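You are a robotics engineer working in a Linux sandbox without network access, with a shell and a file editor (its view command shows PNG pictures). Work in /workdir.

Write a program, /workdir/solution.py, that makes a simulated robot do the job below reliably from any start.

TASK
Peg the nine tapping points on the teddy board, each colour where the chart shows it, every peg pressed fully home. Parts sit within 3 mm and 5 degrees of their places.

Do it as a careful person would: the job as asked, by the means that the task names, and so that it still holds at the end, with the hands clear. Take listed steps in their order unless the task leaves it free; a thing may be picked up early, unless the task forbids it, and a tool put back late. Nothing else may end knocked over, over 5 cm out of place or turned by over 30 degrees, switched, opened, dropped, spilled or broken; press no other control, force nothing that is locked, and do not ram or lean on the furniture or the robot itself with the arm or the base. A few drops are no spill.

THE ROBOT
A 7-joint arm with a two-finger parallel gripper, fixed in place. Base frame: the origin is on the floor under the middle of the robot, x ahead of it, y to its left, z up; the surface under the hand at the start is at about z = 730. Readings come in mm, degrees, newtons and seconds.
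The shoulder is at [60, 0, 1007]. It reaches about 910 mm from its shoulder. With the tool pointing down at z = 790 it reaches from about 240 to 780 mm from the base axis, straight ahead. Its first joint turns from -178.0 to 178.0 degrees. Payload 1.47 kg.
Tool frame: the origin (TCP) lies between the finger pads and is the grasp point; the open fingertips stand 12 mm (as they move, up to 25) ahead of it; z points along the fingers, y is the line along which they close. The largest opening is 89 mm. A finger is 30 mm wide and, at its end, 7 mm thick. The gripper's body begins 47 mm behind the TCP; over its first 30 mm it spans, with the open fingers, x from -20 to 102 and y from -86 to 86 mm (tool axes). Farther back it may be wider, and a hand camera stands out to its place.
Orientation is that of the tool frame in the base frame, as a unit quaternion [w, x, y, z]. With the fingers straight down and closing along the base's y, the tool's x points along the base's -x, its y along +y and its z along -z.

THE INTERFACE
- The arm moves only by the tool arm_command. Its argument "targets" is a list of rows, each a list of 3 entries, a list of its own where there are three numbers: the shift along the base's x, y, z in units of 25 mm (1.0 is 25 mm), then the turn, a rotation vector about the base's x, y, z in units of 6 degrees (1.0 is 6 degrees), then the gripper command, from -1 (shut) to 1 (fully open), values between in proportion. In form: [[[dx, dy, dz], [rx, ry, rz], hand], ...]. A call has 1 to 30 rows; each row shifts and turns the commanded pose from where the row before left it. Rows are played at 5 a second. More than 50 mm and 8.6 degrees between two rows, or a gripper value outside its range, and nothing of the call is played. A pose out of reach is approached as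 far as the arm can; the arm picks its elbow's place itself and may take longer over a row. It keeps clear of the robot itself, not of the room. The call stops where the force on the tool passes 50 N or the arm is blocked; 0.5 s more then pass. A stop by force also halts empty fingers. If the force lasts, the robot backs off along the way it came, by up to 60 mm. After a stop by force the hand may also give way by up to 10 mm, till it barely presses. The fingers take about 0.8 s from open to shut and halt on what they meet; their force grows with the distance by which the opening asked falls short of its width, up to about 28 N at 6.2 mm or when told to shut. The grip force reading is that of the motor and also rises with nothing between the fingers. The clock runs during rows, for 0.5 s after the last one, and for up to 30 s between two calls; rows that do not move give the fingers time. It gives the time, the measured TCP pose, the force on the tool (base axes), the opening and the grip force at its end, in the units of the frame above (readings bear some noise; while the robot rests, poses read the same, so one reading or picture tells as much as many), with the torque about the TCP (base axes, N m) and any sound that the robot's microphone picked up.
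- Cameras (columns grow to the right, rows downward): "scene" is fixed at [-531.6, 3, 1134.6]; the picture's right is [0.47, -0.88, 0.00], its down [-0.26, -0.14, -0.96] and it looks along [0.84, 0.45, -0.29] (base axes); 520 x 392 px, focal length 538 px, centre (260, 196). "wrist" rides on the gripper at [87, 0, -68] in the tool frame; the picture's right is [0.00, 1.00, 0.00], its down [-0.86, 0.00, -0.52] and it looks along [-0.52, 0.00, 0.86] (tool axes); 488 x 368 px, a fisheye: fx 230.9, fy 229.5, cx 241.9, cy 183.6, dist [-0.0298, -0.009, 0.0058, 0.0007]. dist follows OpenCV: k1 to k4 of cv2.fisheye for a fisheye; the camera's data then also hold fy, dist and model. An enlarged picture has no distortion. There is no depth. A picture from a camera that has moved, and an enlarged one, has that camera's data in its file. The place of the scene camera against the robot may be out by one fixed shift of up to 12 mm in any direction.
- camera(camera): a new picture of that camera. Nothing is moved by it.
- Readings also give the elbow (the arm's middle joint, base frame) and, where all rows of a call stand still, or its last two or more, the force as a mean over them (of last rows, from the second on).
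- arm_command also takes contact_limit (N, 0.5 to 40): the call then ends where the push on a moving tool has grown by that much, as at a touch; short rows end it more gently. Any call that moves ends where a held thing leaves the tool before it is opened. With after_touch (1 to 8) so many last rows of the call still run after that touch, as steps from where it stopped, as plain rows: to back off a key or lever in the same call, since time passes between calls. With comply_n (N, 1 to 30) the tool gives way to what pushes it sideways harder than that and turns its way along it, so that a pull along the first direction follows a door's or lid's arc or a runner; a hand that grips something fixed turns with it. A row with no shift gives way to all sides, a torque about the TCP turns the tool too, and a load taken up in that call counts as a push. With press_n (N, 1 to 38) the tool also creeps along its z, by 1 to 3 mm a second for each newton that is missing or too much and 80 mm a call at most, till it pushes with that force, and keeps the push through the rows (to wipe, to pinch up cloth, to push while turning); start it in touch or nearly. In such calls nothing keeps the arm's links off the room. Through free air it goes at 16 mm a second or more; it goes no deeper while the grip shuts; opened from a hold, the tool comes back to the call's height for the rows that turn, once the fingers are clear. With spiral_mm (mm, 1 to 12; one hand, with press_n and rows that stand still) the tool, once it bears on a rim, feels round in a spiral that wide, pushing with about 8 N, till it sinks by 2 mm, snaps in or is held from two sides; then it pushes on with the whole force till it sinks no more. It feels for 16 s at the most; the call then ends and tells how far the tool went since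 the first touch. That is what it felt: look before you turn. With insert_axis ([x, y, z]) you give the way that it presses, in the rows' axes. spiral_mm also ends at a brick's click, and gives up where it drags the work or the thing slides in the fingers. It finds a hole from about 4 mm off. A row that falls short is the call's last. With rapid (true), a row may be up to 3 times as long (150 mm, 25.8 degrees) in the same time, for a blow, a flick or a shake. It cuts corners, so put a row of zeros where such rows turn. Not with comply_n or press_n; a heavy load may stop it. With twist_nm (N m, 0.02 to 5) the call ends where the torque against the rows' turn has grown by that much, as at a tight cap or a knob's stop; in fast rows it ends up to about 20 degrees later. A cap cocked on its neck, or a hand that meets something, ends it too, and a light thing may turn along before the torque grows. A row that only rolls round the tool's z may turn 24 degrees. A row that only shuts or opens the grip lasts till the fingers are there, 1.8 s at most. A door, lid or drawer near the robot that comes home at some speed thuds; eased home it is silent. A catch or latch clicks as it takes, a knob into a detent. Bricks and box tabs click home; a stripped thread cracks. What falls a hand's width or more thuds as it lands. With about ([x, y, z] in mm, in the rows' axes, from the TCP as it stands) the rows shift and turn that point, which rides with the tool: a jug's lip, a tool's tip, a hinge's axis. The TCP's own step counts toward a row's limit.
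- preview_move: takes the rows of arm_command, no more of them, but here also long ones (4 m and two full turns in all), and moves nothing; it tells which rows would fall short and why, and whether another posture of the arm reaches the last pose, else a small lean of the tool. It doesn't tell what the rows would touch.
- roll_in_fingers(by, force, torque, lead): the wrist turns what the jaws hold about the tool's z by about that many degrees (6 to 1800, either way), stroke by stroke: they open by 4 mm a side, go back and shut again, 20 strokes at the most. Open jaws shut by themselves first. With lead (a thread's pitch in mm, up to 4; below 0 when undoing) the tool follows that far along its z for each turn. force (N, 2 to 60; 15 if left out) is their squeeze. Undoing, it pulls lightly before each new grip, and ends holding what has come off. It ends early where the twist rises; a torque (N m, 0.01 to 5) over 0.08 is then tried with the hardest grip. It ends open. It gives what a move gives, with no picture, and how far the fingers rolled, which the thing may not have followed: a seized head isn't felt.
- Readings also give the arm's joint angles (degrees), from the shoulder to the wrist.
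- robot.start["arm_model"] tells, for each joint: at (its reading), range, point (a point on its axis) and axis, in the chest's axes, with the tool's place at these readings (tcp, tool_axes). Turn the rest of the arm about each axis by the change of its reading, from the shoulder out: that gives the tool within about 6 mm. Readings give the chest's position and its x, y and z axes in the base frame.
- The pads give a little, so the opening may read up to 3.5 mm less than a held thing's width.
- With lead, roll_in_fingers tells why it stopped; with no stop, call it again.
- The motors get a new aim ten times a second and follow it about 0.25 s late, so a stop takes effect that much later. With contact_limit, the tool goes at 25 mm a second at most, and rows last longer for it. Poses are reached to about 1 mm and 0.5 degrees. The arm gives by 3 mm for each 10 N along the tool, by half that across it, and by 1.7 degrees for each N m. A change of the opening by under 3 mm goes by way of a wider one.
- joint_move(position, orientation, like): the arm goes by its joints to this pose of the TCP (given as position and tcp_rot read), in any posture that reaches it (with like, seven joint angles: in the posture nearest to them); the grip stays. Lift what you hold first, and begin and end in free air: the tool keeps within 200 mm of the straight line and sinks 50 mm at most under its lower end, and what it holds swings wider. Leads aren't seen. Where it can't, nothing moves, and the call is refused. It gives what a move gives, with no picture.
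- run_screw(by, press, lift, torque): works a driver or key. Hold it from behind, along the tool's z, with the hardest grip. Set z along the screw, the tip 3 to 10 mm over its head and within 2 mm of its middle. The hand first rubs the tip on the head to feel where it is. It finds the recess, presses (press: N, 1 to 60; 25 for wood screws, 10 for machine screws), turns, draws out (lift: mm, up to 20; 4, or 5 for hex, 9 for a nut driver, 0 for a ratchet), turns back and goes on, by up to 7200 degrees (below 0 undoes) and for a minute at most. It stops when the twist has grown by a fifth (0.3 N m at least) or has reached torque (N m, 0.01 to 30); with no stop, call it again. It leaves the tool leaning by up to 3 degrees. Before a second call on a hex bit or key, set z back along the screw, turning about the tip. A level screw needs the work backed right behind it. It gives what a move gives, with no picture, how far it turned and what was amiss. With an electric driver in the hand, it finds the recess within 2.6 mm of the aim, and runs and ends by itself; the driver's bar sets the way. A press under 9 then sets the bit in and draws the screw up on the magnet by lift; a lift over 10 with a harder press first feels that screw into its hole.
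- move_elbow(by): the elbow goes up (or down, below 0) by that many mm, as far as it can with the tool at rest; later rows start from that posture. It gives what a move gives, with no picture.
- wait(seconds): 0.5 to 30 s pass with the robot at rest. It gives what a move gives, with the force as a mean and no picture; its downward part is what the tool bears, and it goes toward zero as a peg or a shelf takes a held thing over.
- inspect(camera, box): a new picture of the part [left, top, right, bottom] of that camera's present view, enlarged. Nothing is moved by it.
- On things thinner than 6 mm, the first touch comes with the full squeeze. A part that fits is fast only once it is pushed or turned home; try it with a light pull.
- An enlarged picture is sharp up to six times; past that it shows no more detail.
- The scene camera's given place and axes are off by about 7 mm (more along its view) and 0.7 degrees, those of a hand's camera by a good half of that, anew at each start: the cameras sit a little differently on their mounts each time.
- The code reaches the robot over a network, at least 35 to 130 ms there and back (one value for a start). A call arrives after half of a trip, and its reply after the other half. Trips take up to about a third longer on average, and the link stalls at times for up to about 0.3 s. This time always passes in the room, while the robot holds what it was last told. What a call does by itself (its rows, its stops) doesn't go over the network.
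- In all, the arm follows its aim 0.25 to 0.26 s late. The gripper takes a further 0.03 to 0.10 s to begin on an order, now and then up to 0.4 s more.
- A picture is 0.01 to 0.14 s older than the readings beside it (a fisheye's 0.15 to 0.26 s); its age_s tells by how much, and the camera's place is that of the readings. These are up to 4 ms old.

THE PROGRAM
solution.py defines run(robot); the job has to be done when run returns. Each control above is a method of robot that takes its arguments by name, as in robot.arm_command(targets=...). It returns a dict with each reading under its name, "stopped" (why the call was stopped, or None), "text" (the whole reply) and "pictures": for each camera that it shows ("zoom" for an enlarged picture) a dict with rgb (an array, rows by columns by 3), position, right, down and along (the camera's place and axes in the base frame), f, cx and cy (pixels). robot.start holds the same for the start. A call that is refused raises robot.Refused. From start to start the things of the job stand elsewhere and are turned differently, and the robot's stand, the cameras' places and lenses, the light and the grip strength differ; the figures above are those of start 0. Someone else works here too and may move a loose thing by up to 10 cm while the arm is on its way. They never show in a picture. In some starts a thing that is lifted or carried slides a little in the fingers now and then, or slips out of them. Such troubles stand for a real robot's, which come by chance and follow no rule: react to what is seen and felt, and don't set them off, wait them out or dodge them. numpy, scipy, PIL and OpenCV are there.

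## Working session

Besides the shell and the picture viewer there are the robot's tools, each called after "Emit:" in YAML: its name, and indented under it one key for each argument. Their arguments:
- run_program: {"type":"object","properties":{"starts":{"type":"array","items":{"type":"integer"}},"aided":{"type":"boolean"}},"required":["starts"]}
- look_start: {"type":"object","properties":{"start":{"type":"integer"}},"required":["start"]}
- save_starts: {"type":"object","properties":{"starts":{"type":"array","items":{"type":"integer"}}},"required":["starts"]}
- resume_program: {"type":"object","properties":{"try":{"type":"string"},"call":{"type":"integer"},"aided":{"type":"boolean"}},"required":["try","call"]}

Start 0 reads:
time_s: 0.0
position: [-92.1, 359.6, 1037.8]
tcp_rot: [0.0, 0.0, 1.0, 0.0]
contact_force: [0.0, 0.6, 0.3]
torque: [-0.04, 0.01, 0.0]
finger_gap: 89.1
finger_force: 0.0
joint angles: [111.2, -17.1, 1.5, 122.8, 0.5, 74.3, -67.4]
elbow: [71.3, -32.1, 1300.9]
chest position: [0.2, -0.0, 1006.9]
chest axes: [[1.0, -0.0004, 0.0], [0.0004, 1.0, 0.0], [0.0, 0.0, 1.0]]
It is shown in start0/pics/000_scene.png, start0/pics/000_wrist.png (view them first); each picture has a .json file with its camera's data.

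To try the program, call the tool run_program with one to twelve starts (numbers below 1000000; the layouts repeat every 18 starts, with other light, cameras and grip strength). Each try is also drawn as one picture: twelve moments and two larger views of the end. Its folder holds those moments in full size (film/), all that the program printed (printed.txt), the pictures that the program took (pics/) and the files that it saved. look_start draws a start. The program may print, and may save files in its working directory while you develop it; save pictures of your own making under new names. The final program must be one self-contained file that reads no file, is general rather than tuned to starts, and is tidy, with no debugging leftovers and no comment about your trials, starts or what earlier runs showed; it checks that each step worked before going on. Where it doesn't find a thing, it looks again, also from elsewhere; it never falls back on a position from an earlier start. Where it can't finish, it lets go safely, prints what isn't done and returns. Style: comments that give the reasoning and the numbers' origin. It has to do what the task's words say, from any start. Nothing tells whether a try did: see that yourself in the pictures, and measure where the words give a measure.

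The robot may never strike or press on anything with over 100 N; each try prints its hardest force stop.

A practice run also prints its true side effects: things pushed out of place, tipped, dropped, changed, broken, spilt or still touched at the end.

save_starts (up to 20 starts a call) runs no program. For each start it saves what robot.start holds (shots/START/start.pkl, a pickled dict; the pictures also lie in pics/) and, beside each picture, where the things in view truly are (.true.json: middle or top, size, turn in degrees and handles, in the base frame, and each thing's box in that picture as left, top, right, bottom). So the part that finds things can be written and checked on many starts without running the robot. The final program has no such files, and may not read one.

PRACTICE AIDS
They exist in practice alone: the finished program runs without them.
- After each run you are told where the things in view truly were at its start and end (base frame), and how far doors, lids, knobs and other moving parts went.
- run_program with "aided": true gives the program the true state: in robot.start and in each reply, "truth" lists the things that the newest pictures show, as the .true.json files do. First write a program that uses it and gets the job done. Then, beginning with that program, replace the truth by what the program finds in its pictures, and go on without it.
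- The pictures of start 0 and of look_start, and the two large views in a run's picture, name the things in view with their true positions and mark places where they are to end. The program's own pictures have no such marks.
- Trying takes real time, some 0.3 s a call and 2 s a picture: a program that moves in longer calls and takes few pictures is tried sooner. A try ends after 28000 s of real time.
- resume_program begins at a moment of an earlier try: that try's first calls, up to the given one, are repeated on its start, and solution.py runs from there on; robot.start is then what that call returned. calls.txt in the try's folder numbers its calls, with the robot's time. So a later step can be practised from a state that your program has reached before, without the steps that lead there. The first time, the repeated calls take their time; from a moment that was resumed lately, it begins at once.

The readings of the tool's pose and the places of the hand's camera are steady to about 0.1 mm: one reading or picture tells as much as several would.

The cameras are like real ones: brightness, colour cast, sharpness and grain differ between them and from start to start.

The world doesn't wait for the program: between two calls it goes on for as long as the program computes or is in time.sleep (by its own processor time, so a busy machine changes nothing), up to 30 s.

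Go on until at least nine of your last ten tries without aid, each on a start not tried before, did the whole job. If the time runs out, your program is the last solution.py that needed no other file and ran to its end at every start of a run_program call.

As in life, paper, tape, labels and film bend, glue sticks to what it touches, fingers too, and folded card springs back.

```bash
cd /workdir; ls -laR . | head -50; cat start0/pics/*.json; nproc; python3 -c "import cv2, scipy, numpy; print(cv2.__version__, scipy.__version__, numpy.__version__)"
```

```text
.:
total 16
drwxr-xr-x  4 agent agent 4096 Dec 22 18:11 .
drwxr-xr-x 22 root  root  4096 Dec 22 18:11 ..
drwxr-xr-x  2 agent agent 4096 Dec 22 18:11 pics
drwxr-xr-x  3 agent agent 4096 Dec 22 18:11 start0

./pics:
total 8
drwxr-xr-x 2 agent agent 4096 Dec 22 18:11 .
drwxr-xr-x 4 agent agent 4096 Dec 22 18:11 ..

./start0:
total 12
drwxr-xr-x 3 agent agent 4096 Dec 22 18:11 .
drwxr-xr-x 4 agent agent 4096 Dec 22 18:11 ..
drwxr-xr-x 2 agent agent 4096 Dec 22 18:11 pics

./start0/pics:
total 540
drwxr-xr-x 2 agent agent   4096 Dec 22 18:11 .
drwxr-xr-x 3 agent agent   4096 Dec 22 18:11 ..
-rw-r--r-- 1 agent agent    194 Jan  1  1970 000_scene.json
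-rw-r--r-- 1 agent agent 296785 Jan  1  1970 000_scene.png
-rw-r--r-- 1 agent agent    271 Jan  1  1970 000_wrist.json
-rw-r--r-- 1 agent agent 233741 Jan  1  1970 000_wrist.png
{"position": [-531.6, 3.0, 1134.6], "right": [0.4733, -0.8809, 0.0], "down": [-0.2599, -0.1396, -0.9555], "along": [0.8417, 0.4522, -0.295], "f": 538.5, "cx": 260.0, "cy": 196.0, "age_s": 0.082}{"position": [-179.3, 359.0, 1105.3], "right": [0.0013, 1.0, -0.0025], "down": [0.8559, 0.0001, 0.5171], "along": [0.5171, -0.0028, -0.8559], "f": 230.9, "cx": 241.9, "cy": 183.6, "fy": 229.5, "dist": [-0.0298, -0.009, 0.0058, 0.0007], "model": "fisheye", "age_s": 0.204}2
4.12.0 1.16.1 2.3.5
```

View /workdir/start0/pics/000_scene.png

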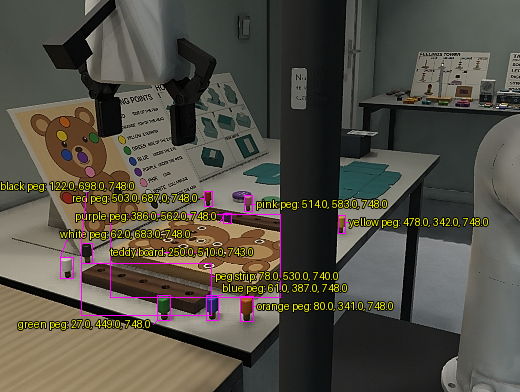

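View /workdir/start0/pics/000_wrist.png

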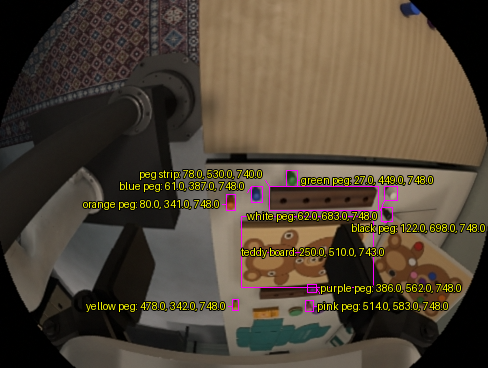

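Emit:
save_starts:
  starts: [0,1,2,3,4,5,6,7,8,9,10,11,12,13,14,15,16,17]

```text
shots/0: start.pkl, pics/000_scene.true.json, pics/000_wrist.true.json
shots/1: start.pkl, pics/000_scene.true.json, pics/000_wrist.true.json
shots/2: start.pkl, pics/000_scene.true.json, pics/000_wrist.true.json
shots/3: start.pkl, pics/000_scene.true.json, pics/000_wrist.true.json
shots/4: start.pkl, pics/000_scene.true.json, pics/000_wrist.true.json
shots/5: start.pkl, pics/000_scene.true.json, pics/000_wrist.true.json
shots/6: start.pkl, pics/000_scene.true.json, pics/000_wrist.true.json
shots/7: start.pkl, pics/000_scene.true.json, pics/000_wrist.true.json
shots/8: start.pkl, pics/000_scene.true.json, pics/000_wrist.true.json
shots/9: start.pkl, pics/000_scene.true.json, pics/000_wrist.true.json
shots/10: start.pkl, pics/000_scene.true.json, pics/000_wrist.true.json
shots/11: start.pkl, pics/000_scene.true.json, pics/000_wrist.true.json
shots/12: start.pkl, pics/000_scene.true.json, pics/000_wrist.true.json
shots/13: start.pkl, pics/000_scene.true.json, pics/000_wrist.true.json
shots/14: start.pkl, pics/000_scene.true.json, pics/000_wrist.true.json
shots/15: start.pkl, pics/000_scene.true.json, pics/000_wrist.true.json
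shots/16: start.pkl, pics/000_scene.true.json, pics/000_wrist.true.json
shots/17: start.pkl, pics/000_scene.true.json, pics/000_wrist.true.json
```

```bash
cd /workdir; ls -R shots/0; cat shots/0/pics/*.true.json; python3 -c "
import pickle
d=pickle.load(open('shots/0/start.pkl','rb'))
for k,v in d.items():
    if k=='pictures':
        for c,p in v.items(): print(c,{a:(b.shape if a=='rgb' else b) for a,b in p.items()})
    else: print(k,v)
"
```

```text
shots/0:
pics
start.pkl

shots/0/pics:
000_scene.json
000_scene.png
000_scene.true.json
000_wrist.json
000_wrist.png
000_wrist.true.json
{"time_s": 0.0, "things": [{"name": "teddy board", "centre": [250.0, 510.0, 743.0], "size": [220.0, 300.0, 27.0], "yaw": 0.0, "tilt": 0, "foot_top_z": [730.0, 757.0], "box": [110, 214, 280, 297]}, {"name": "red peg", "centre": [503.0, 687.0, 748.0], "size": [18.0, 18.0, 36.0], "yaw": 106.0, "tilt": 0, "foot_top_z": [730.0, 765.0], "box": [204, 191, 212, 206]}, {"name": "orange peg", "centre": [80.0, 341.0, 748.0], "size": [18.0, 18.0, 36.0], "yaw": 132.0, "tilt": 0, "foot_top_z": [730.0, 765.0], "box": [240, 296, 253, 321]}, {"name": "yellow peg", "centre": [478.0, 342.0, 748.0], "size": [18.0, 18.0, 36.0], "yaw": -150.0, "tilt": 0, "foot_top_z": [730.0, 765.0], "box": [338, 215, 345, 233]}, {"name": "green peg", "centre": [27.0, 449.0, 748.0], "size": [18.0, 18.0, 36.0], "yaw": 104.0, "tilt": 0, "foot_top_z": [730.0, 765.0], "box": [157, 295, 170, 320]}, {"name": "blue peg", "centre": [61.0, 387.0, 748.0], "size": [18.0, 18.0, 36.0], "yaw": 91.0, "tilt": 0, "foot_top_z": [730.0, 765.0], "box": [206, 295, 218, 320]}, {"name": "purple peg", "centre": [386.0, 562.0, 748.0], "size": [18.0, 18.0, 36.0], "yaw": 161.0, "tilt": 0, "foot_top_z": [730.0, 765.0], "box": [223, 213, 231, 223]}, {"name":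 "pink peg", "centre": [514.0, 583.0, 748.0], "size": [18.0, 18.0, 36.0], "yaw": 178.0, "tilt": 0, "foot_top_z": [730.0, 765.0], "box": [244, 195, 252, 211]}, {"name": "white peg", "centre": [62.0, 683.0, 748.0], "size": [18.0, 18.0, 36.0], "yaw": -72.0, "tilt": 0, "foot_top_z": [730.0, 765.0], "box": [60, 257, 73, 278]}, {"name": "black peg", "centre": [122.0, 698.0, 748.0], "size": [18.0, 18.0, 36.0], "yaw": -164.0, "tilt": 0, "foot_top_z": [730.0, 765.0], "box": [81, 243, 92, 263]}, {"name": "peg strip", "centre": [78.0, 530.0, 740.0], "size": [44.0, 230.0, 20.0], "yaw": 0.0, "tilt": 0, "foot_top_z": [730.0, 750.0], "box": [81, 263, 211, 315]}]}{"time_s": 0.0, "things": [{"name": "teddy board", "centre": [250.0, 510.0, 743.0], "size": [220.0, 300.0, 27.0], "yaw": 0.0, "tilt": 0, "foot_top_z": [730.0, 757.0], "box": [241, 216, 373, 287]}, {"name": "red peg", "centre": [503.0, 687.0, 748.0], "size": [18.0, 18.0, 36.0], "yaw": 106.0, "tilt": 0, "foot_top_z": [730.0, 765.0]}, {"name": "orange peg", "centre": [80.0, 341.0, 748.0], "size": [18.0, 18.0, 36.0], "yaw": 132.0, "tilt": 0, "foot_top_z": [730.0, 765.0], "box": [226, 194, 235, 210]}, {"name": "yellow peg", "centre": [478.0, 342.0, 748.0], "size": [18.0, 18.0, 36.0], "yaw": -150.0, "tilt": 0, "foot_top_z": [730.0, 765.0], "box": [232, 299, 238, 310]}, {"name": "green peg", "centre": [27.0, 449.0, 748.0], "size": [18.0, 18.0, 36.0], "yaw": 104.0, "tilt": 0, "foot_top_z": [730.0, 765.0], "box": [286, 170, 297, 186]}, {"name": "blue peg", "centre": [61.0, 387.0, 748.0], "size": [18.0, 18.0, 36.0], "yaw": 91.0, "tilt": 0, "foot_top_z": [730.0, 765.0], "box": [251, 186, 262, 202]}, {"name": "purple peg", "centre": [386.0, 562.0, 748.0], "size": [18.0, 18.0, 36.0], "yaw": 161.0, "tilt": 0, "foot_top_z": [730.0, 765.0], "box":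 [307, 284, 316, 292]}, {"name": "pink peg", "centre": [514.0, 583.0, 748.0], "size": [18.0, 18.0, 36.0], "yaw": 178.0, "tilt": 0, "foot_top_z": [730.0, 765.0], "box": [305, 300, 313, 311]}, {"name": "white peg", "centre": [62.0, 683.0, 748.0], "size": [18.0, 18.0, 36.0], "yaw": -72.0, "tilt": 0, "foot_top_z": [730.0, 765.0], "box": [384, 186, 397, 200]}, {"name": "black peg", "centre": [122.0, 698.0, 748.0], "size": [18.0, 18.0, 36.0], "yaw": -164.0, "tilt": 0, "foot_top_z": [730.0, 765.0], "box": [381, 207, 392, 221]}, {"name": "peg strip", "centre": [78.0, 530.0, 740.0], "size": [44.0, 230.0, 20.0], "yaw": 0.0, "tilt": 0, "foot_top_z": [730.0, 750.0], "box": [269, 186, 378, 210]}]}stopped None
text time_s: 0.0
position: [-92.1, 359.6, 1037.8]
tcp_rot: [0.0, 0.0, 1.0, 0.0]
contact_force: [0.0, 0.6, 0.3]
torque: [-0.04, 0.01, 0.0]
finger_gap: 89.1
finger_force: 0.0
joint angles: [111.2, -17.1, 1.5, 122.8, 0.5, 74.3, -67.4]
elbow: [71.3, -32.1, 1300.9]
chest position: [0.2, -0.0, 1006.9]
chest axes: [[1.0, -0.0004, 0.0], [0.0004, 1.0, 0.0], [0.0, 0.0, 1.0]]
time_s 0.0
position [-92.1, 359.6, 1037.8]
tcp_rot [0.0, 0.0, 1.0, 0.0]
contact_force [0.0, 0.6, 0.3]
torque [-0.04, 0.01, 0.0]
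finger_gap 89.1
finger_force 0.0
joint angles [111.2, -17.1, 1.5, 122.8, 0.5, 74.3, -67.4]
elbow [71.3, -32.1, 1300.9]
chest position [0.2, -0.0, 1006.9]
chest axes [[1.0, -0.0004, 0.0], [0.0004, 1.0, 0.0], [0.0, 0.0, 1.0]]
scene {'position': array([-531.6,    3. , 1134.6]), 'right': array([ 0.4733, -0.8809,  0.    ]), 'down': array([-0.2599, -0.1396, -0.9555]), 'along': array([ 0.8417,  0.4522, -0.295 ]), 'f': 538.5, 'cx': 260.0, 'cy': 196.0, 'age_s': 0.082, 'rgb': (392, 520, 3)}
wrist {'position': array([-179.3,  359. , 1105.3]), 'right': array([ 0.0013,  1.    , -0.0025]), 'down': array([8.559e-01, 1.000e-04, 5.171e-01]), 'along': array([ 0.5171, -0.0028, -0.8559]), 'f': 230.9, 'cx': 241.9, 'cy': 183.6, 'fy': 229.5, 'dist': array([-0.0298, -0.009 ,  0.0058,  0.0007]), 'model': 'fisheye', 'age_s': 0.204, 'rgb': (368, 488, 3)}
arm_model {'at': [111.23, -17.14, 1.51, 122.82, 0.46, 74.31, -67.43], 'range': [[-175.0, 175.0], [-116.0, 118.0], [-175.0, 175.0], [-3.0, 181.0], [-175.0, 175.0], [-95.0, 178.0], [-175.0, 175.0]], 'point': [[60.0, 0.0, 0.0], [60.0, 0.0, 0.0], [91.3, -80.5, 280.0], [71.8, -34.3, 295.5], [-63.2, 289.4, 277.5], [-63.2, 289.4, 277.5], [-92.3, 359.6, 180.5]], 'axis': [[0.0, 0.0, 1.0], [-0.9321, -0.3621, 0.0], [0.1067, -0.2748, 0.9556], [-0.9227, -0.3854, -0.0078], [-0.3691, 0.8892, -0.2704], [-0.9236, -0.3834, 0.0], [0.0, 0.0, -1.0]], 'slides': [False, False, False, False, False, False, False], 'tcp': [-92.3, 359.6, 30.7], 'tool_axes': [[-1.0, 0.0004, 0.0], [0.0004, 1.0, 0.0], [0.0, 0.0, -1.0]]}
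```

```bash
cd /workdir; mkdir -p dev; cat > dev/sheet.py <<'E'
import pickle, numpy as np, cv2, json
for cam in ['scene','wrist']:
  for part in range(2):
    ims=[]
    for s in range(part*9,part*9+9):
        d=pickle.load(open(f'shots/{s}/start.pkl','rb'))
        im=d['pictures'][cam]['rgb'][:,:,::-1].copy()
        cv2.putText(im,str(s),(5,25),0,0.9,(0,255,255),2)
        ims.append(im)
    cv2.imwrite(f'dev/sheet_{cam}{part}.png',np.vstack([np.hstack(ims[i:i+3]) for i in (0,3,6)]))
for s in range(18):
    d=pickle.load(open(f'shots/{s}/start.pkl','rb'))
    print(s,d['position'],d['tcp_rot'],d['joint angles'],d['chest position'],d['pictures']['scene']['position'],d['pictures']['scene']['along'], d['pictures']['wrist']['f'])
    T={}
    for cam in ['scene','wrist']:
        for t in json.load(open(f'shots/{s}/pics/000_{cam}.true.json'))['things']: T[t['name']]=t
    for n,t in T.items(): print('    ',n,t['centre'],t['size'],t['yaw'],t['tilt'],t['foot_top_z'])
E
python3 dev/sheet.py
```

```text
0 [-92.1, 359.6, 1037.8] [0.0, 0.0, 1.0, 0.0] [111.2, -17.1, 1.5, 122.8, 0.5, 74.3, -67.4] [0.2, -0.0, 1006.9] [-531.6    3.  1134.6] [ 0.8417  0.4522 -0.295 ] 230.9
     teddy board [250.0, 510.0, 743.0] [220.0, 300.0, 27.0] 0.0 0 [730.0, 757.0]
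     red peg [503.0, 687.0, 748.0] [18.0, 18.0, 36.0] 106.0 0 [730.0, 765.0]
     orange peg [80.0, 341.0, 748.0] [18.0, 18.0, 36.0] 132.0 0 [730.0, 765.0]
     yellow peg [478.0, 342.0, 748.0] [18.0, 18.0, 36.0] -150.0 0 [730.0, 765.0]
     green peg [27.0, 449.0, 748.0] [18.0, 18.0, 36.0] 104.0 0 [730.0, 765.0]
     blue peg [61.0, 387.0, 748.0] [18.0, 18.0, 36.0] 91.0 0 [730.0, 765.0]
     purple peg [386.0, 562.0, 748.0] [18.0, 18.0, 36.0] 161.0 0 [730.0, 765.0]
     pink peg [514.0, 583.0, 748.0] [18.0, 18.0, 36.0] 178.0 0 [730.0, 765.0]
     white peg [62.0, 683.0, 748.0] [18.0, 18.0, 36.0] -72.0 0 [730.0, 765.0]
     black peg [122.0, 698.0, 748.0] [18.0, 18.0, 36.0] -164.0 0 [730.0, 765.0]
     peg strip [78.0, 530.0, 740.0] [44.0, 230.0, 20.0] 0.0 0 [730.0, 750.0]
1 [320.1, 258.5, 986.1] [0.0, 0.0, 1.0, 0.0] [43.3, -20.6, 1.3, 134.3, 0.5, 66.3, -135.7] [-0.2, -0.0, 1007.0] [ 317.7  687.4 1365.5] [ 0.3586 -0.7093 -0.6068] 230.9
     teddy board [710.0, 100.0, 743.0] [220.0, 300.0, 27.0] -90.0 0 [730.0, 757.0]
     red peg [632.0, -157.0, 748.0] [18.0, 18.0, 36.0] -97.0 0 [730.0, 765.0]
     orange peg [548.0, 286.0, 748.0] [18.0, 18.0, 36.0] 36.0 0 [730.0, 765.0]
     yellow peg [702.0, -44.0, 753.0] [18.0, 18.0, 36.0] -172.0 3 [735.0, 772.0]
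     green peg [578.0, 245.0, 748.0] [18.0, 18.0, 36.0] 112.0 0 [730.0, 765.0]
     blue peg [654.0, 237.0, 748.0] [18.0, 18.0, 36.0] -15.0 0 [730.0, 765.0]
     purple peg [597.0, -47.0, 748.0] [18.0, 18.0, 36.0] 72.0 0 [730.0, 765.0]
     pink peg [546.0, -55.0, 748.0] [18.0, 18.0, 36.0] -129.0 0 [730.0, 765.0]
     white peg [649.0, 325.0, 748.0] [18.0, 18.0, 36.0] -138.0 0 [730.0, 765.0]
     black peg [860.0, 242.0, 748.0] [18.0, 18.0, 36.0] -95.0 0 [730.0, 765.0]
2 [244.3, 271.5, 977.4] [0.0, 0.0, 1.0, 0.0] [56.5, -28.4, -0.6, 141.8, -0.3, 66.5, -123.8] [-0.0, 0.0, 1007.0] [ 876.9    5.5 1301.1] [-0.5957  0.5797 -0.556 ] 230.9
     teddy board [400.0, 460.0, 743.0] [220.0, 300.0, 27.0] 0.0 0 [730.0, 757.0]
     red peg [450.0, 279.0, 748.0] [18.0, 18.0, 36.0] 16.0 0 [730.0, 765.0]
     orange peg [344.0, 642.0, 748.0] [18.0, 18.0, 36.0] 73.0 0 [730.0, 765.0]
     yellow peg [541.0, 323.0, 748.0] [18.0, 18.0, 36.0] 167.0 0 [730.0, 765.0]
     green peg [178.0, 534.0, 748.0] [18.0, 18.0, 36.0] 9.0 0 [730.0, 765.0]
     blue peg [261.0, 435.0, 748.0] [18.0, 18.0, 36.0] 63.0 0 [730.0, 765.0]
     purple peg [597.0, 635.0, 748.0] [18.0, 18.0, 36.0] 33.0 0 [730.0, 765.0]
     pink peg [536.0, 430.0, 748.0] [18.0, 18.0, 36.0] -74.0 0 [730.0, 765.0]
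     white peg [195.0, 645.0, 748.0] [18.0, 18.0, 36.0] -82.0 0 [730.0, 765.0]
     black peg [189.0, 605.0, 748.0] [18.0, 18.0, 36.0] 20.0 0 [730.0, 765.0]
     peg strip [228.0, 480.0, 740.0] [44.0, 230.0, 20.0] 0.0 0 [730.0, 750.0]
3 [421.4, 328.0, 1034.8] [0.0, 0.0, 1.0, 0.0] [40.4, 1.7, 1.9, 103.7, -0.1, 74.5, -137.7] [-0.2, -0.1, 1007.1] [1069.2  345.2 1076.5] [-0.9648  0.0958 -0.245 ] 230.9
     teddy board [250.0, 460.0, 743.0] [220.0, 300.0, 27.0] 0.0 0 [730.0, 757.0]
     red peg [494.0, 407.0, 748.0] [18.0, 18.0, 36.0] -136.0 0 [730.0, 765.0]
     orange peg [50.0, 316.0, 748.0] [18.0, 18.0, 36.0] 169.0 0 [730.0, 765.0]
     yellow peg [471.0, 374.0, 739.0] [18.0, 18.0, 36.0] 85.0 90 [728.0, 749.0]
     green peg [103.0, 623.0, 748.0] [18.0, 18.0, 36.0] 142.0 0 [730.0, 765.0]
     blue peg [115.0, 429.0, 748.0] [18.0, 18.0, 36.0] -103.0 0 [730.0, 765.0]
     purple peg [491.0, 640.0, 748.0] [18.0, 18.0, 36.0] 26.0 0 [730.0, 765.0]
     pink peg [497.0, 491.0, 748.0] [18.0, 18.0, 36.0] 37.0 0 [730.0, 765.0]
     white peg [24.0, 409.0, 748.0] [18.0, 18.0, 36.0] 69.0 0 [730.0, 765.0]
     black peg [25.0, 540.0, 748.0] [18.0, 18.0, 36.0] 137.0 0 [730.0, 765.0]
     peg strip [409.0, 489.0, 740.0] [44.0, 230.0, 20.0] -1.0 0 [730.0, 750.0]
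     flashcards [565.0, 395.0, 738.0] [56.0, 86.0, 17.0] 6.0 0 [730.0, 747.0]
     pocket pad [570.0, 500.0, 739.0] [52.0, 52.0, 18.0] -180.0 0 [730.0, 748.0]Traceback (most recent call last):
  File "/workdir/dev/sheet.py", line 17, in <module>
    for n,t in T.items(): print('    ',n,t['centre'],t['size'],t['yaw'],t['tilt'],t['foot_top_z'])
                                                     ~^^^^^^^^
KeyError: 'size'
```

View /workdir/dev/sheet_scene0.png

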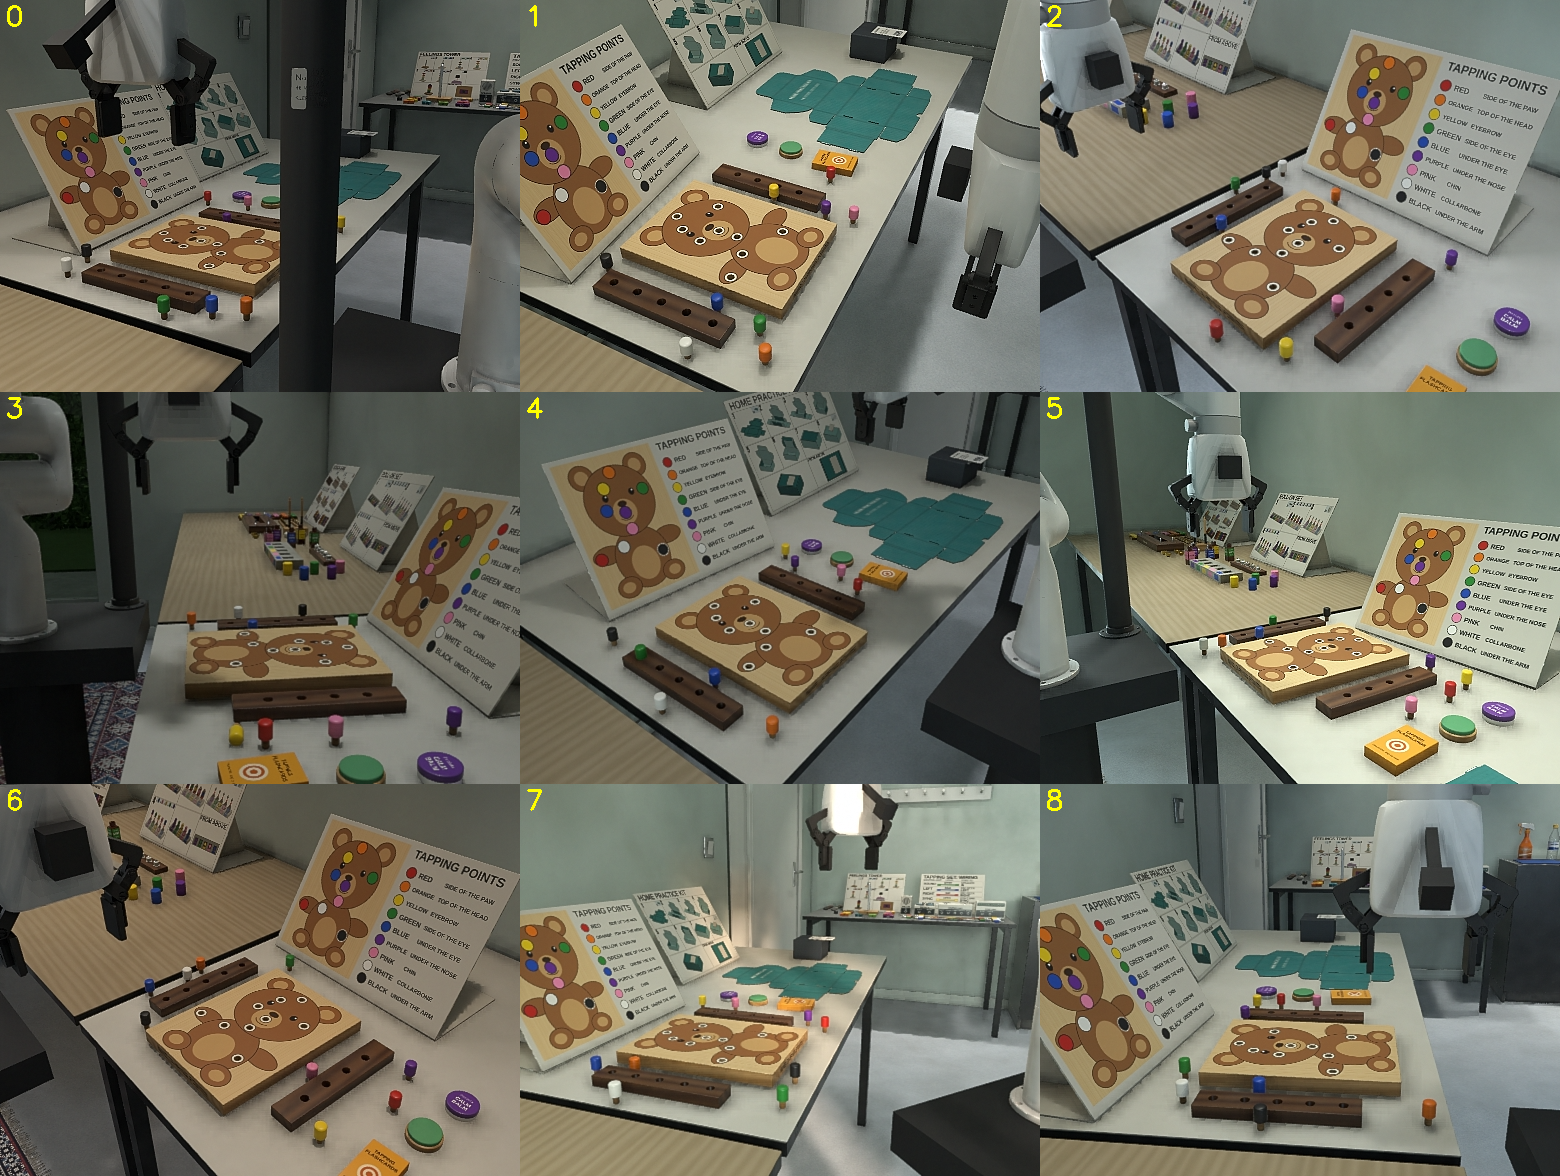

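View /workdir/dev/sheet_scene1.png

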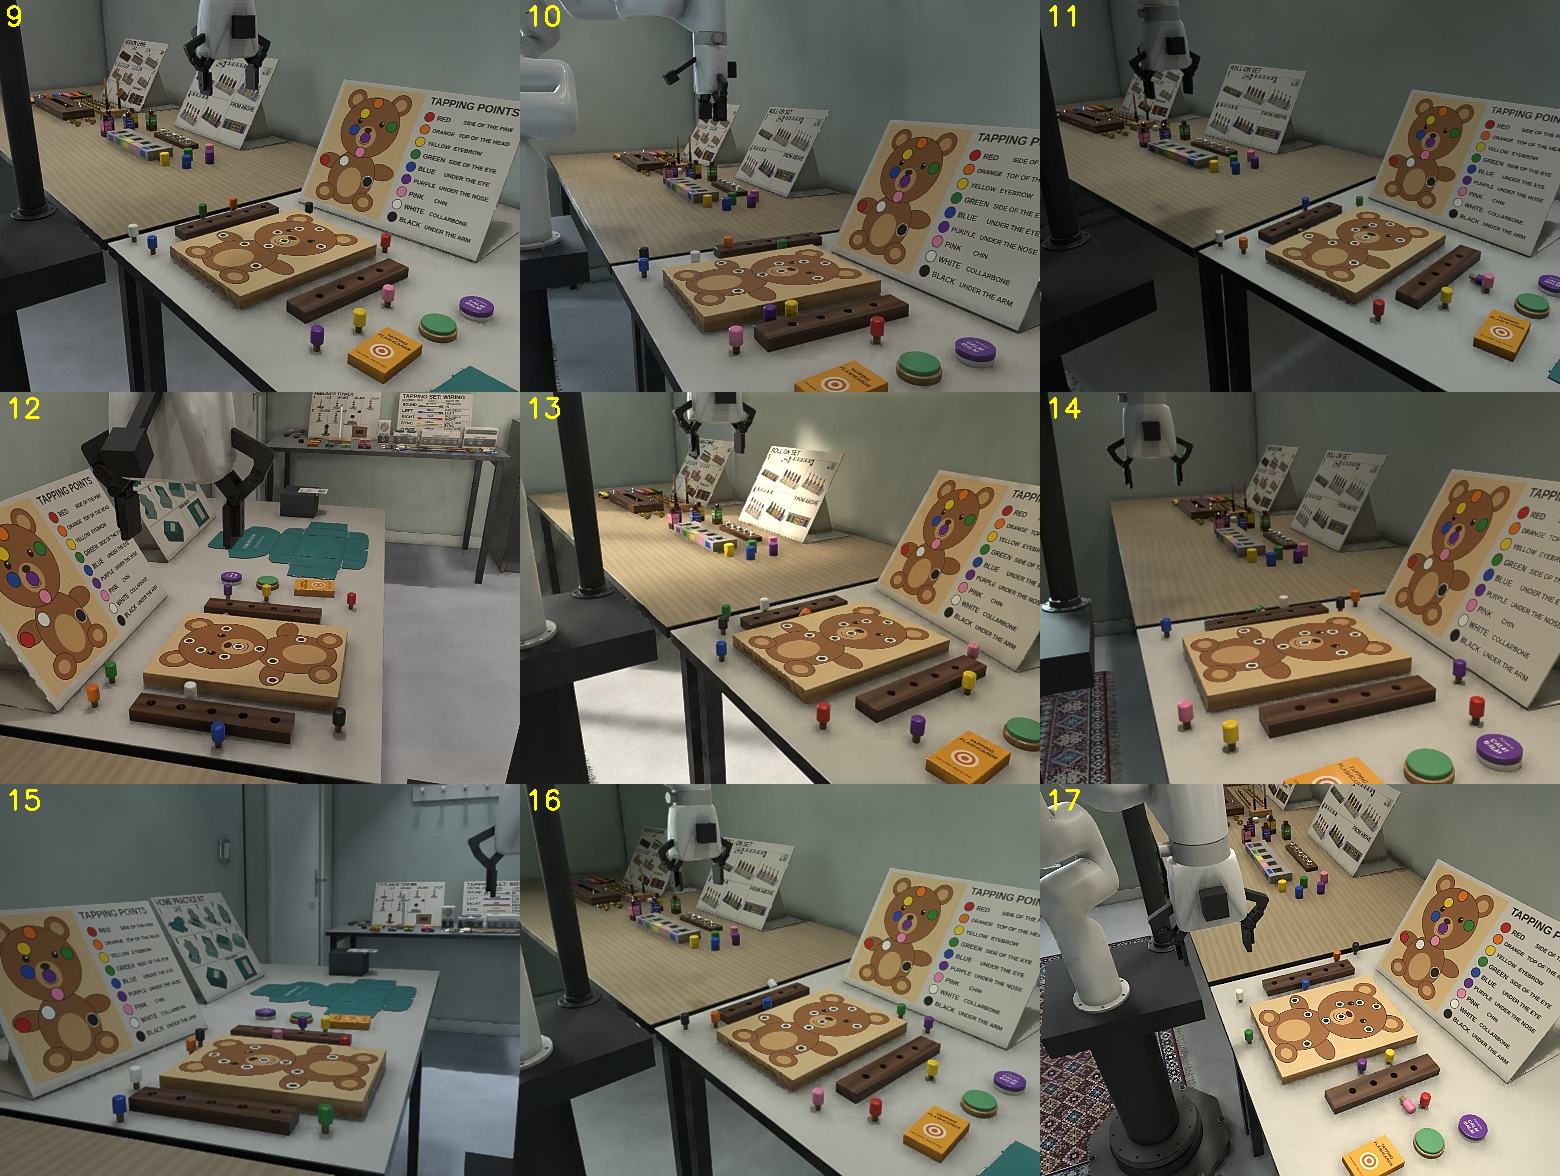

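View /workdir/dev/sheet_wrist0.png

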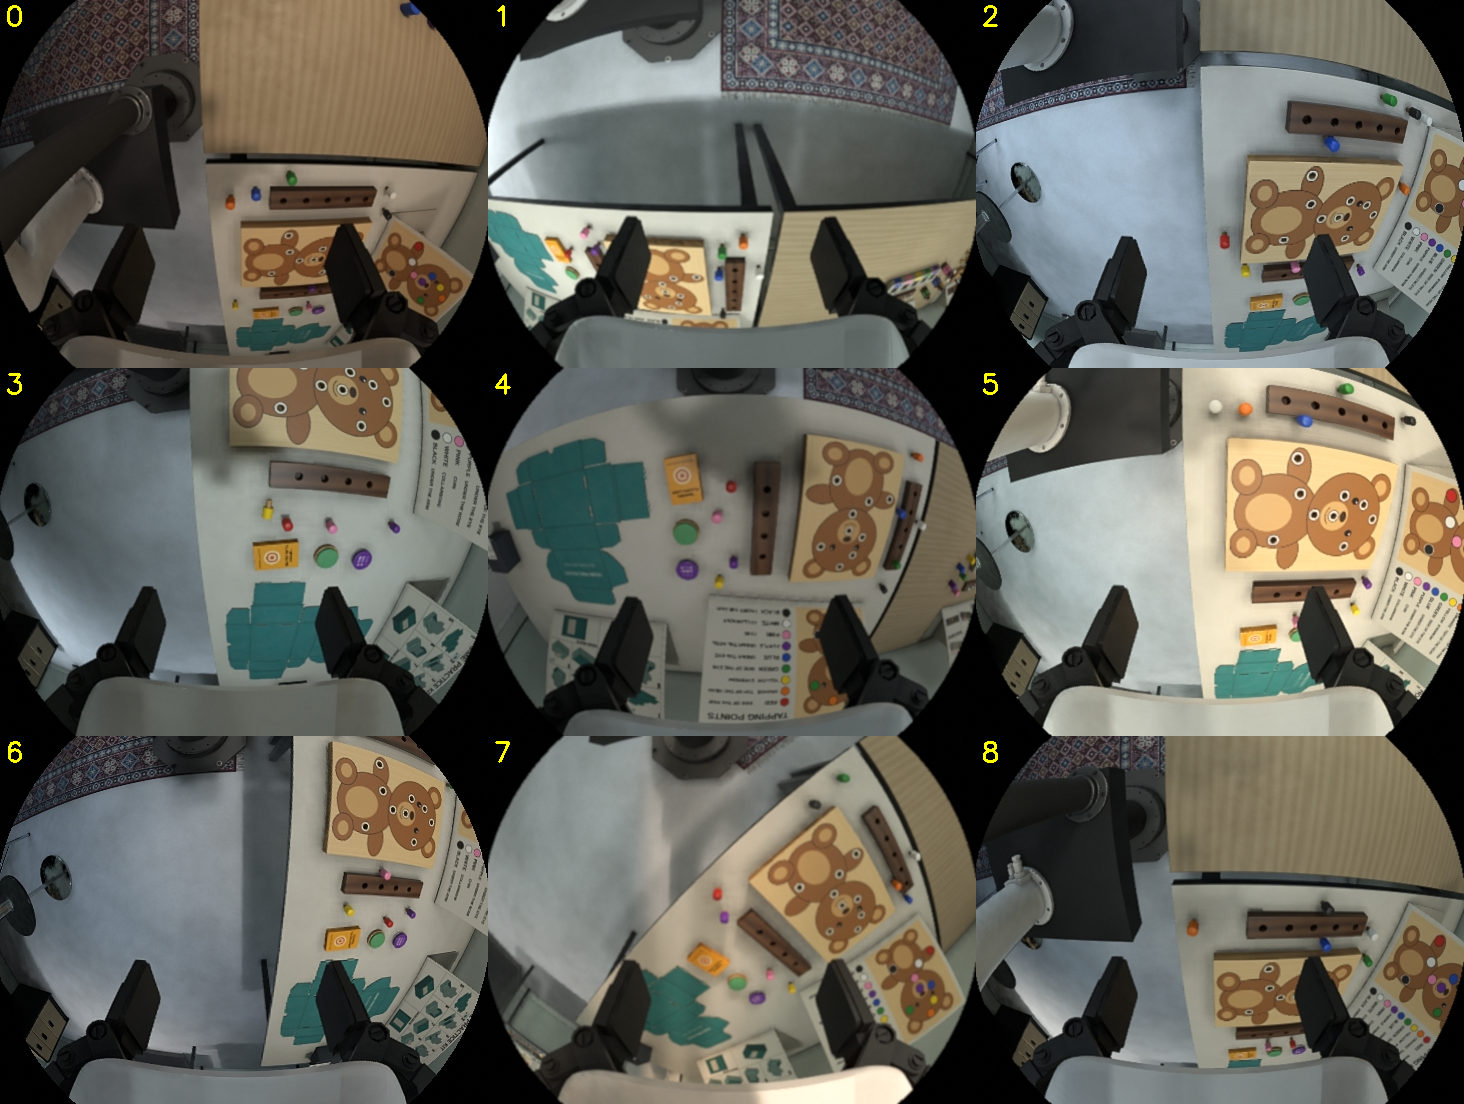

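```bash
cd /workdir; cat > dev/list.py <<'E'
import pickle, numpy as np, cv2, json,sys
for s in map(int,sys.argv[1:]):
    d=pickle.load(open(f'shots/{s}/start.pkl','rb'))
    T={}
    for cam in ['scene','wrist']:
        for t in json.load(open(f'shots/{s}/pics/000_{cam}.true.json'))['things']: T[t['name']]=t
    b=T['teddy board'];a=np.radians(b['yaw']);R=np.array([[np.cos(a),-np.sin(a)],[np.sin(a),np.cos(a)]])
    print(s,d['position'],d['joint angles'],'board',b['centre'],b['yaw'],b['foot_top_z'])
    o=[]
    for n,t in T.items():
        if n=='teddy board': continue
        if 'centre' not in t: o.append(str(t)); continue
        p=R.T@(np.array(t['centre'][:2])-b['centre'][:2])
        o.append(f"{n.replace(' peg','')}({p[0]:.0f},{p[1]:.0f}"+(f",z{t['centre'][2]:.0f}" if t['centre'][2]!=748 else '')+(f",T{t['tilt']}" if t.get('tilt') else '')+f",r{np.hypot(*t['centre'][:2]):.0f})")
    print('    ',' '.join(o))
E
python3 dev/list.py $(seq 0 17)
```

```text
0 [-92.1, 359.6, 1037.8] [111.2, -17.1, 1.5, 122.8, 0.5, 74.3, -67.4] board [250.0, 510.0, 743.0] 0.0 [730.0, 757.0]
     red(253,177,r851) orange(-170,-169,r350) yellow(228,-168,r588) green(-223,-61,r450) blue(-189,-123,r392) purple(136,52,r682) pink(264,73,r777) white(-188,173,r686) black(-128,188,r709) peg strip(-172,20,z740,r536)
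1 [320.1, 258.5, 986.1] [43.3, -20.6, 1.3, 134.3, 0.5, 66.3, -135.7] board [710.0, 100.0, 743.0] -90.0 [730.0, 757.0]
     red(257,-78,r651) orange(-186,-162,r618) yellow(144,-8,z753,T3,r703) green(-145,-132,r628) blue(-137,-56,r696) purple(147,-113,r599) pink(155,-164,r549) white(-225,-61,r726) black(-142,150,r893)
2 [244.3, 271.5, 977.4] [56.5, -28.4, -0.6, 141.8, -0.3, 66.5, -123.8] board [400.0, 460.0, 743.0] 0.0 [730.0, 757.0]
     red(50,-181,r529) orange(-56,182,r728) yellow(141,-137,r630) green(-222,74,r563) blue(-139,-25,r507) purple(197,175,r872) pink(136,-30,r687) white(-205,185,r674) black(-211,145,r634) peg strip(-172,20,z740,r531)
3 [421.4, 328.0, 1034.8] [40.4, 1.7, 1.9, 103.7, -0.1, 74.5, -137.7] board [250.0, 460.0, 743.0] 0.0 [730.0, 757.0]
     red(244,-53,r640) orange(-200,-144,r320) yellow(221,-86,z739,T90,r601) green(-147,163,r631) blue(-135,-31,r444) purple(241,180,r807) pink(247,31,r699) white(-226,-51,r410) black(-225,80,r541) peg strip(159,29,z740,r637) flashcards(315,-65,z738,r689) pocket pad(320,40,z739,r758) mailer left inner wall(421,-47,z731,r788) balm tin(325,125,z739,r820) mailer left wall top(455,-47,z731,r817)
4 [391.3, 17.4, 1065.8] [72.7, -49.3, -45.1, 125.2, -32.5, 93.5, -142.7] board [460.0, 250.0, 743.0] -90.0 [730.0, 757.0]
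     red(233,-53,r407) orange(-156,-155,r508) yellow(259,149,r609) green(-172,110,z754,r709) blue(-135,-21,r584) purple(229,99,r559) pink(258,2,r462) white(-223,3,r662) black(-168,193,r775) flashcards(315,-65,z738,r400) peg strip(172,20,z740,r486) pocket pad(320,40,z739,r505) mailer left inner wall(421,-47,z731,r447) balm tin(325,125,z739,r590) mailer left wall top(455,-47,z731,r461)
5 [209.4, 296.6, 1004.5] [64.6, -28.3, -1.0, 137.4, -0.5, 71.0, -116.2] board [250.0, 460.0, 743.0] 0.0 [730.0, 757.0]
     red(249,104,r753) orange(-152,-128,r346) yellow(233,164,r789) green(-212,25,r486) blue(-144,-45,z753,T3,r428) purple(151,162,r740) pink(253,12,r690) white(-154,-167,r308) black(-200,171,r633) peg strip(172,20,z740,r639)
6 [453.2, 201.2, 1082.2] [31.3, -7.2, -3.9, 105.9, -0.6, 81.3, -152.3] board [350.0, 510.0, 743.0] 0.0 [730.0, 757.0]
     red(261,48,r827) orange(-227,46,r569) yellow(231,-75,r726) green(-116,190,r738) blue(-225,-74,r454) purple(236,119,r860) pink(141,-2,r707) white(-213,4,r532) black(-142,-131,r432)
7 [399.4, 142.8, 1084.8] [74.5, -29.6, -39.0, 118.0, -18.2, 86.0, -139.4] board [502.0, 361.0, 743.0] -45.0 [730.0, 757.0]
     red(170,-172,r515) orange(-141,88,r700) yellow(230,152,r830) green(-158,-182,r432) blue(-158,153,r765) purple(197,-127,r568) pink(237,67,r756) white(-226,62,r684) black(-78,-178,r433) peg strip(173,20,z740,r686) flashcards(315,-65,z738,r685)
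8 [11.2, 365.1, 984.5] [97.1, -20.2, 0.5, 134.2, 0.2, 66.0, -82.5] board [300.0, 510.0, 743.0] 0.0 [730.0, 757.0]
     red(244,79,r802) orange(-175,-182,r351) yellow(229,127,r828) green(-84,179,r722) blue(-137,52,r585) purple(144,134,z753,T3,r782) pink(242,3,r746) white(-156,159,r684) black(-211,36,r553) peg strip(-172,20,z740,r545)
9 [239.2, 446.5, 1026.8] [65.9, 0.5, 2.3, 106.5, 0.0, 73.0, -111.8] board [350.0, 460.0, 743.0] 0.0 [730.0, 757.0]
     red(106,178,r784) orange(-222,65,r540) yellow(252,-47,r730) green(-230,-7,r469) blue(-145,-166,r358) purple(248,-123,r686) pink(233,36,r765) white(-215,-171,r319) black(-103,177,r683) peg strip(172,20,z740,r709) points chart(13,338,z863,r877)
10 [458.7, -63.2, 1002.6] [-95.7, -49.6, 64.0, 122.1, 43.3, 86.4, 134.0] board [410.0, -450.0, 743.0] -90.0 [730.0, 757.0]
     red(237,43,r823) orange(-192,4,z754,r488) yellow(137,-30,r699) green(-139,98,r596) blue(-150,-173,r382) purple(138,-64,r682) pink(176,-130,r686) white(-149,-78,r448) black(-218,-157,r343) peg strip(-191,95,z740,r568)
11 [-116.0, 450.5, 1015.9] [111.1, 1.2, 0.3, 107.5, 0.0, 71.3, -68.6] board [350.0, 560.0, 743.0] 0.0 [730.0, 757.0]
     red(158,-154,r650) orange(-164,-159,r442) yellow(217,-51,r762) green(-134,180,r771) blue(-224,84,r656) purple(225,57,z739,T90,r843) pink(247,39,r846) white(-224,-171,r409) black(-129,-18,z739,T90,r585) peg strip(-172,20,z740,r607)
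12 [82.2, 455.6, 1062.1] [85.4, -4.6, 1.8, 106.4, 0.1, 78.2, -92.8] board [400.0, 460.0, 743.0] 0.0 [730.0, 757.0]
     red(245,-149,r716) orange(-173,199,r697) yellow(246,27,r809) green(-109,203,r724) blue(-218,-3,r492) purple(230,107,r848) white(-136,63,r586) black(-150,-155,r394) peg strip(-172,20,z740,r531)
13 [72.5, 402.8, 1051.7] [87.7, -14.8, 0.5, 118.3, 0.1, 76.4, -91.9] board [400.0, 460.0, 743.0] 0.0 [730.0, 757.0]
     red(163,-160,r638) orange(-126,14,z747,T37,r547) yellow(212,67,r808) green(-221,-105,r398) blue(-76,-188,r423) purple(249,-79,r753) pink(155,151,r825) white(-209,-24,r476) black(-169,-139,r395) peg strip(-162,20,z740,r536)
14 [-141.2, 371.3, 977.3] [135.2, -9.7, -15.8, 125.3, -2.9, 64.0, -59.2] board [300.0, 510.0, 743.0] 0.0 [730.0, 757.0]
     red(258,147,r862) orange(-190,206,r724) yellow(197,-141,r619) green(-218,19,z739,T90,r535) blue(-177,-167,r364) purple(162,193,r841) pink(133,-181,r544) white(-212,62,r579) black(-162,160,r684) peg strip(-166,15,z740,r542)
15 [435.7, 144.1, 1017.9] [94.6, -34.4, -59.1, 122.0, -29.6, 79.0, -133.2] board [337.0, 489.0, 743.0] 0.0 [730.0, 757.0]
     red(135,-76,r627) orange(45,177,r768) yellow(252,-12,r758) green(-157,-113,r417) blue(-211,147,r648) purple(247,33,r783) pink(139,50,r719) white(-110,189,r715) black(106,191,r812)
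16 [65.5, 398.3, 1000.7] [87.8, -14.8, 1.3, 126.7, 0.4, 68.1, -91.1] board [350.0, 460.0, 743.0] 0.0 [730.0, 757.0]
     red(236,-102,r687) orange(-161,-119,r390) yellow(231,50,r773) green(64,192,r772) blue(-141,0,r505) purple(135,184,r806) pink(163,-146,r601) white(-256,104,z738,T121,r572) black(-193,-169,r331) peg strip(-172,20,z740,r512)
17 [416.5, 229.7, 1048.6] [43.4, -10.9, -9.7, 115.0, -1.9, 75.8, -145.6] board [350.0, 460.0, 743.0] 0.0 [730.0, 757.0]
     red(251,75,r805) orange(-213,114,r590) yellow(135,68,r717) green(-24,-177,r432) blue(-135,-4,r504) purple(136,6,r673) pink(240,46,z739,T90,r777) white(-158,-160,r356) black(-228,175,r647) peg strip(180,30,z740,r722) flashcards(315,-65,z738,r773)
```

View /workdir/dev/sheet_wrist1.png

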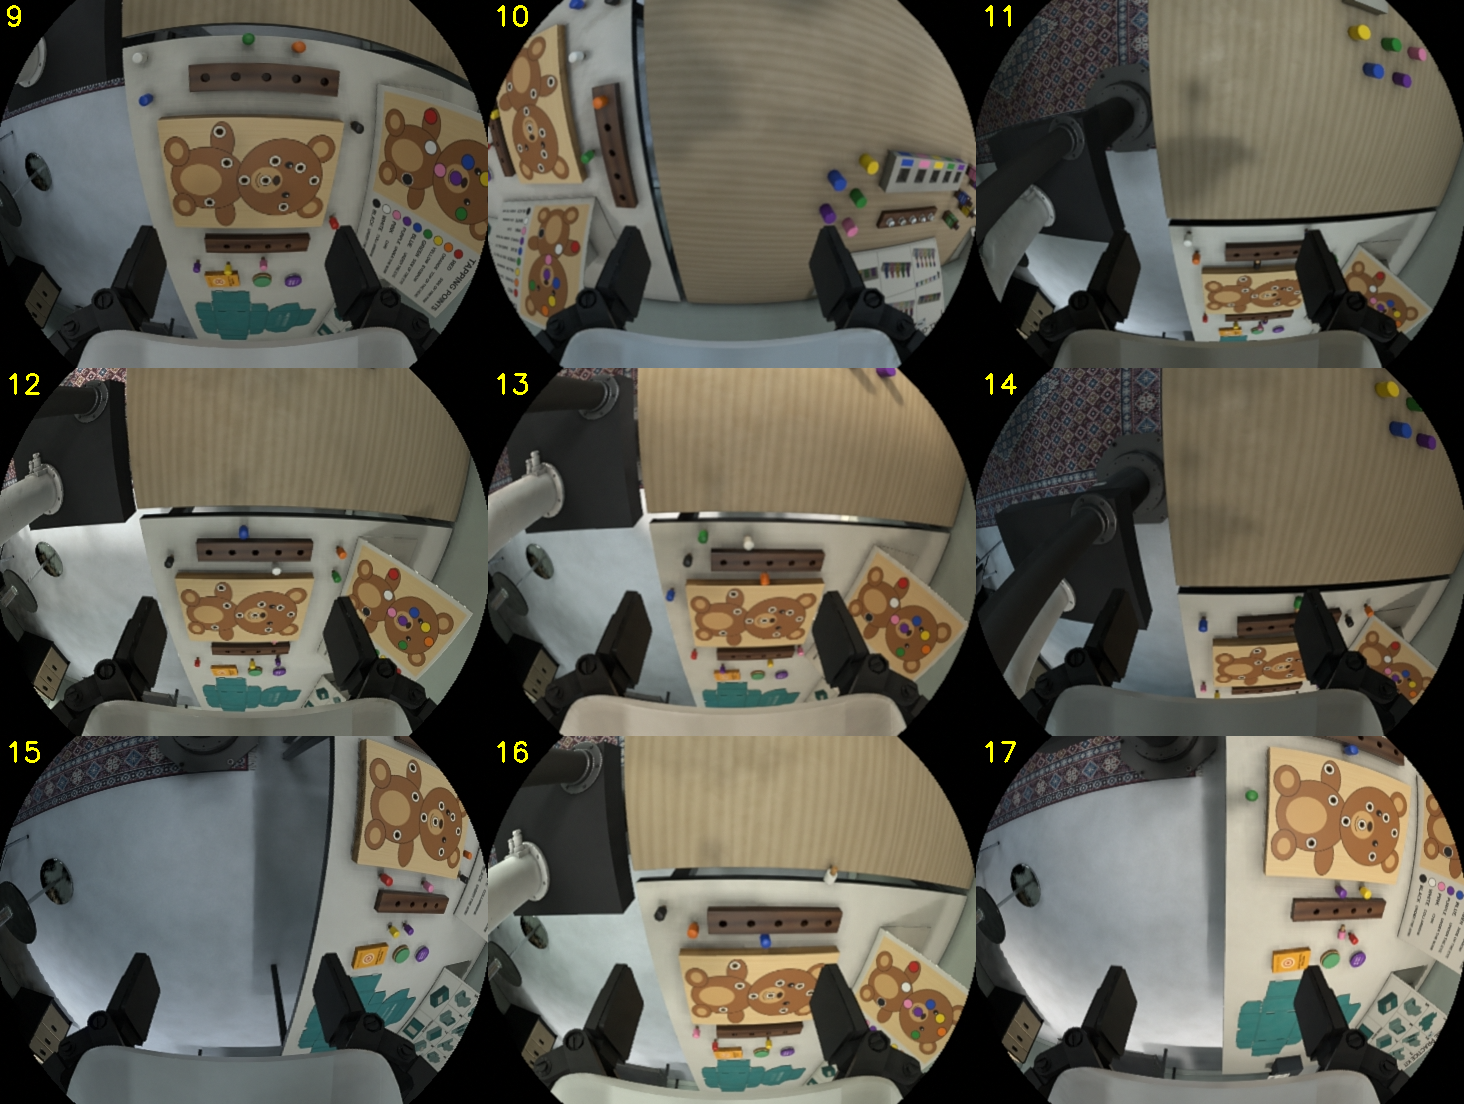

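Emit:
look_start:
  start: 17

```text
time_s: 0.0
position: [416.5, 229.7, 1048.6]
tcp_rot: [0.0, 0.0, 1.0, 0.0]
contact_force: [0.1, -0.2, 0.4]
torque: [0.0, 0.02, -0.04]
finger_gap: 89.0
finger_force: 0.0
joint angles: [43.4, -10.9, -9.7, 115.0, -1.9, 75.8, -145.6]
elbow: [63.0, -11.0, 1305.1]
chest position: [-0.0, -0.2, 1006.8]
chest axes: [[1.0, 0.0, 0.0], [0.0, 1.0, 0.0], [0.0, 0.0, 1.0]]
pictures: runs/002_start17/pics/000_scene.png, runs/002_start17/pics/000_wrist.png
```

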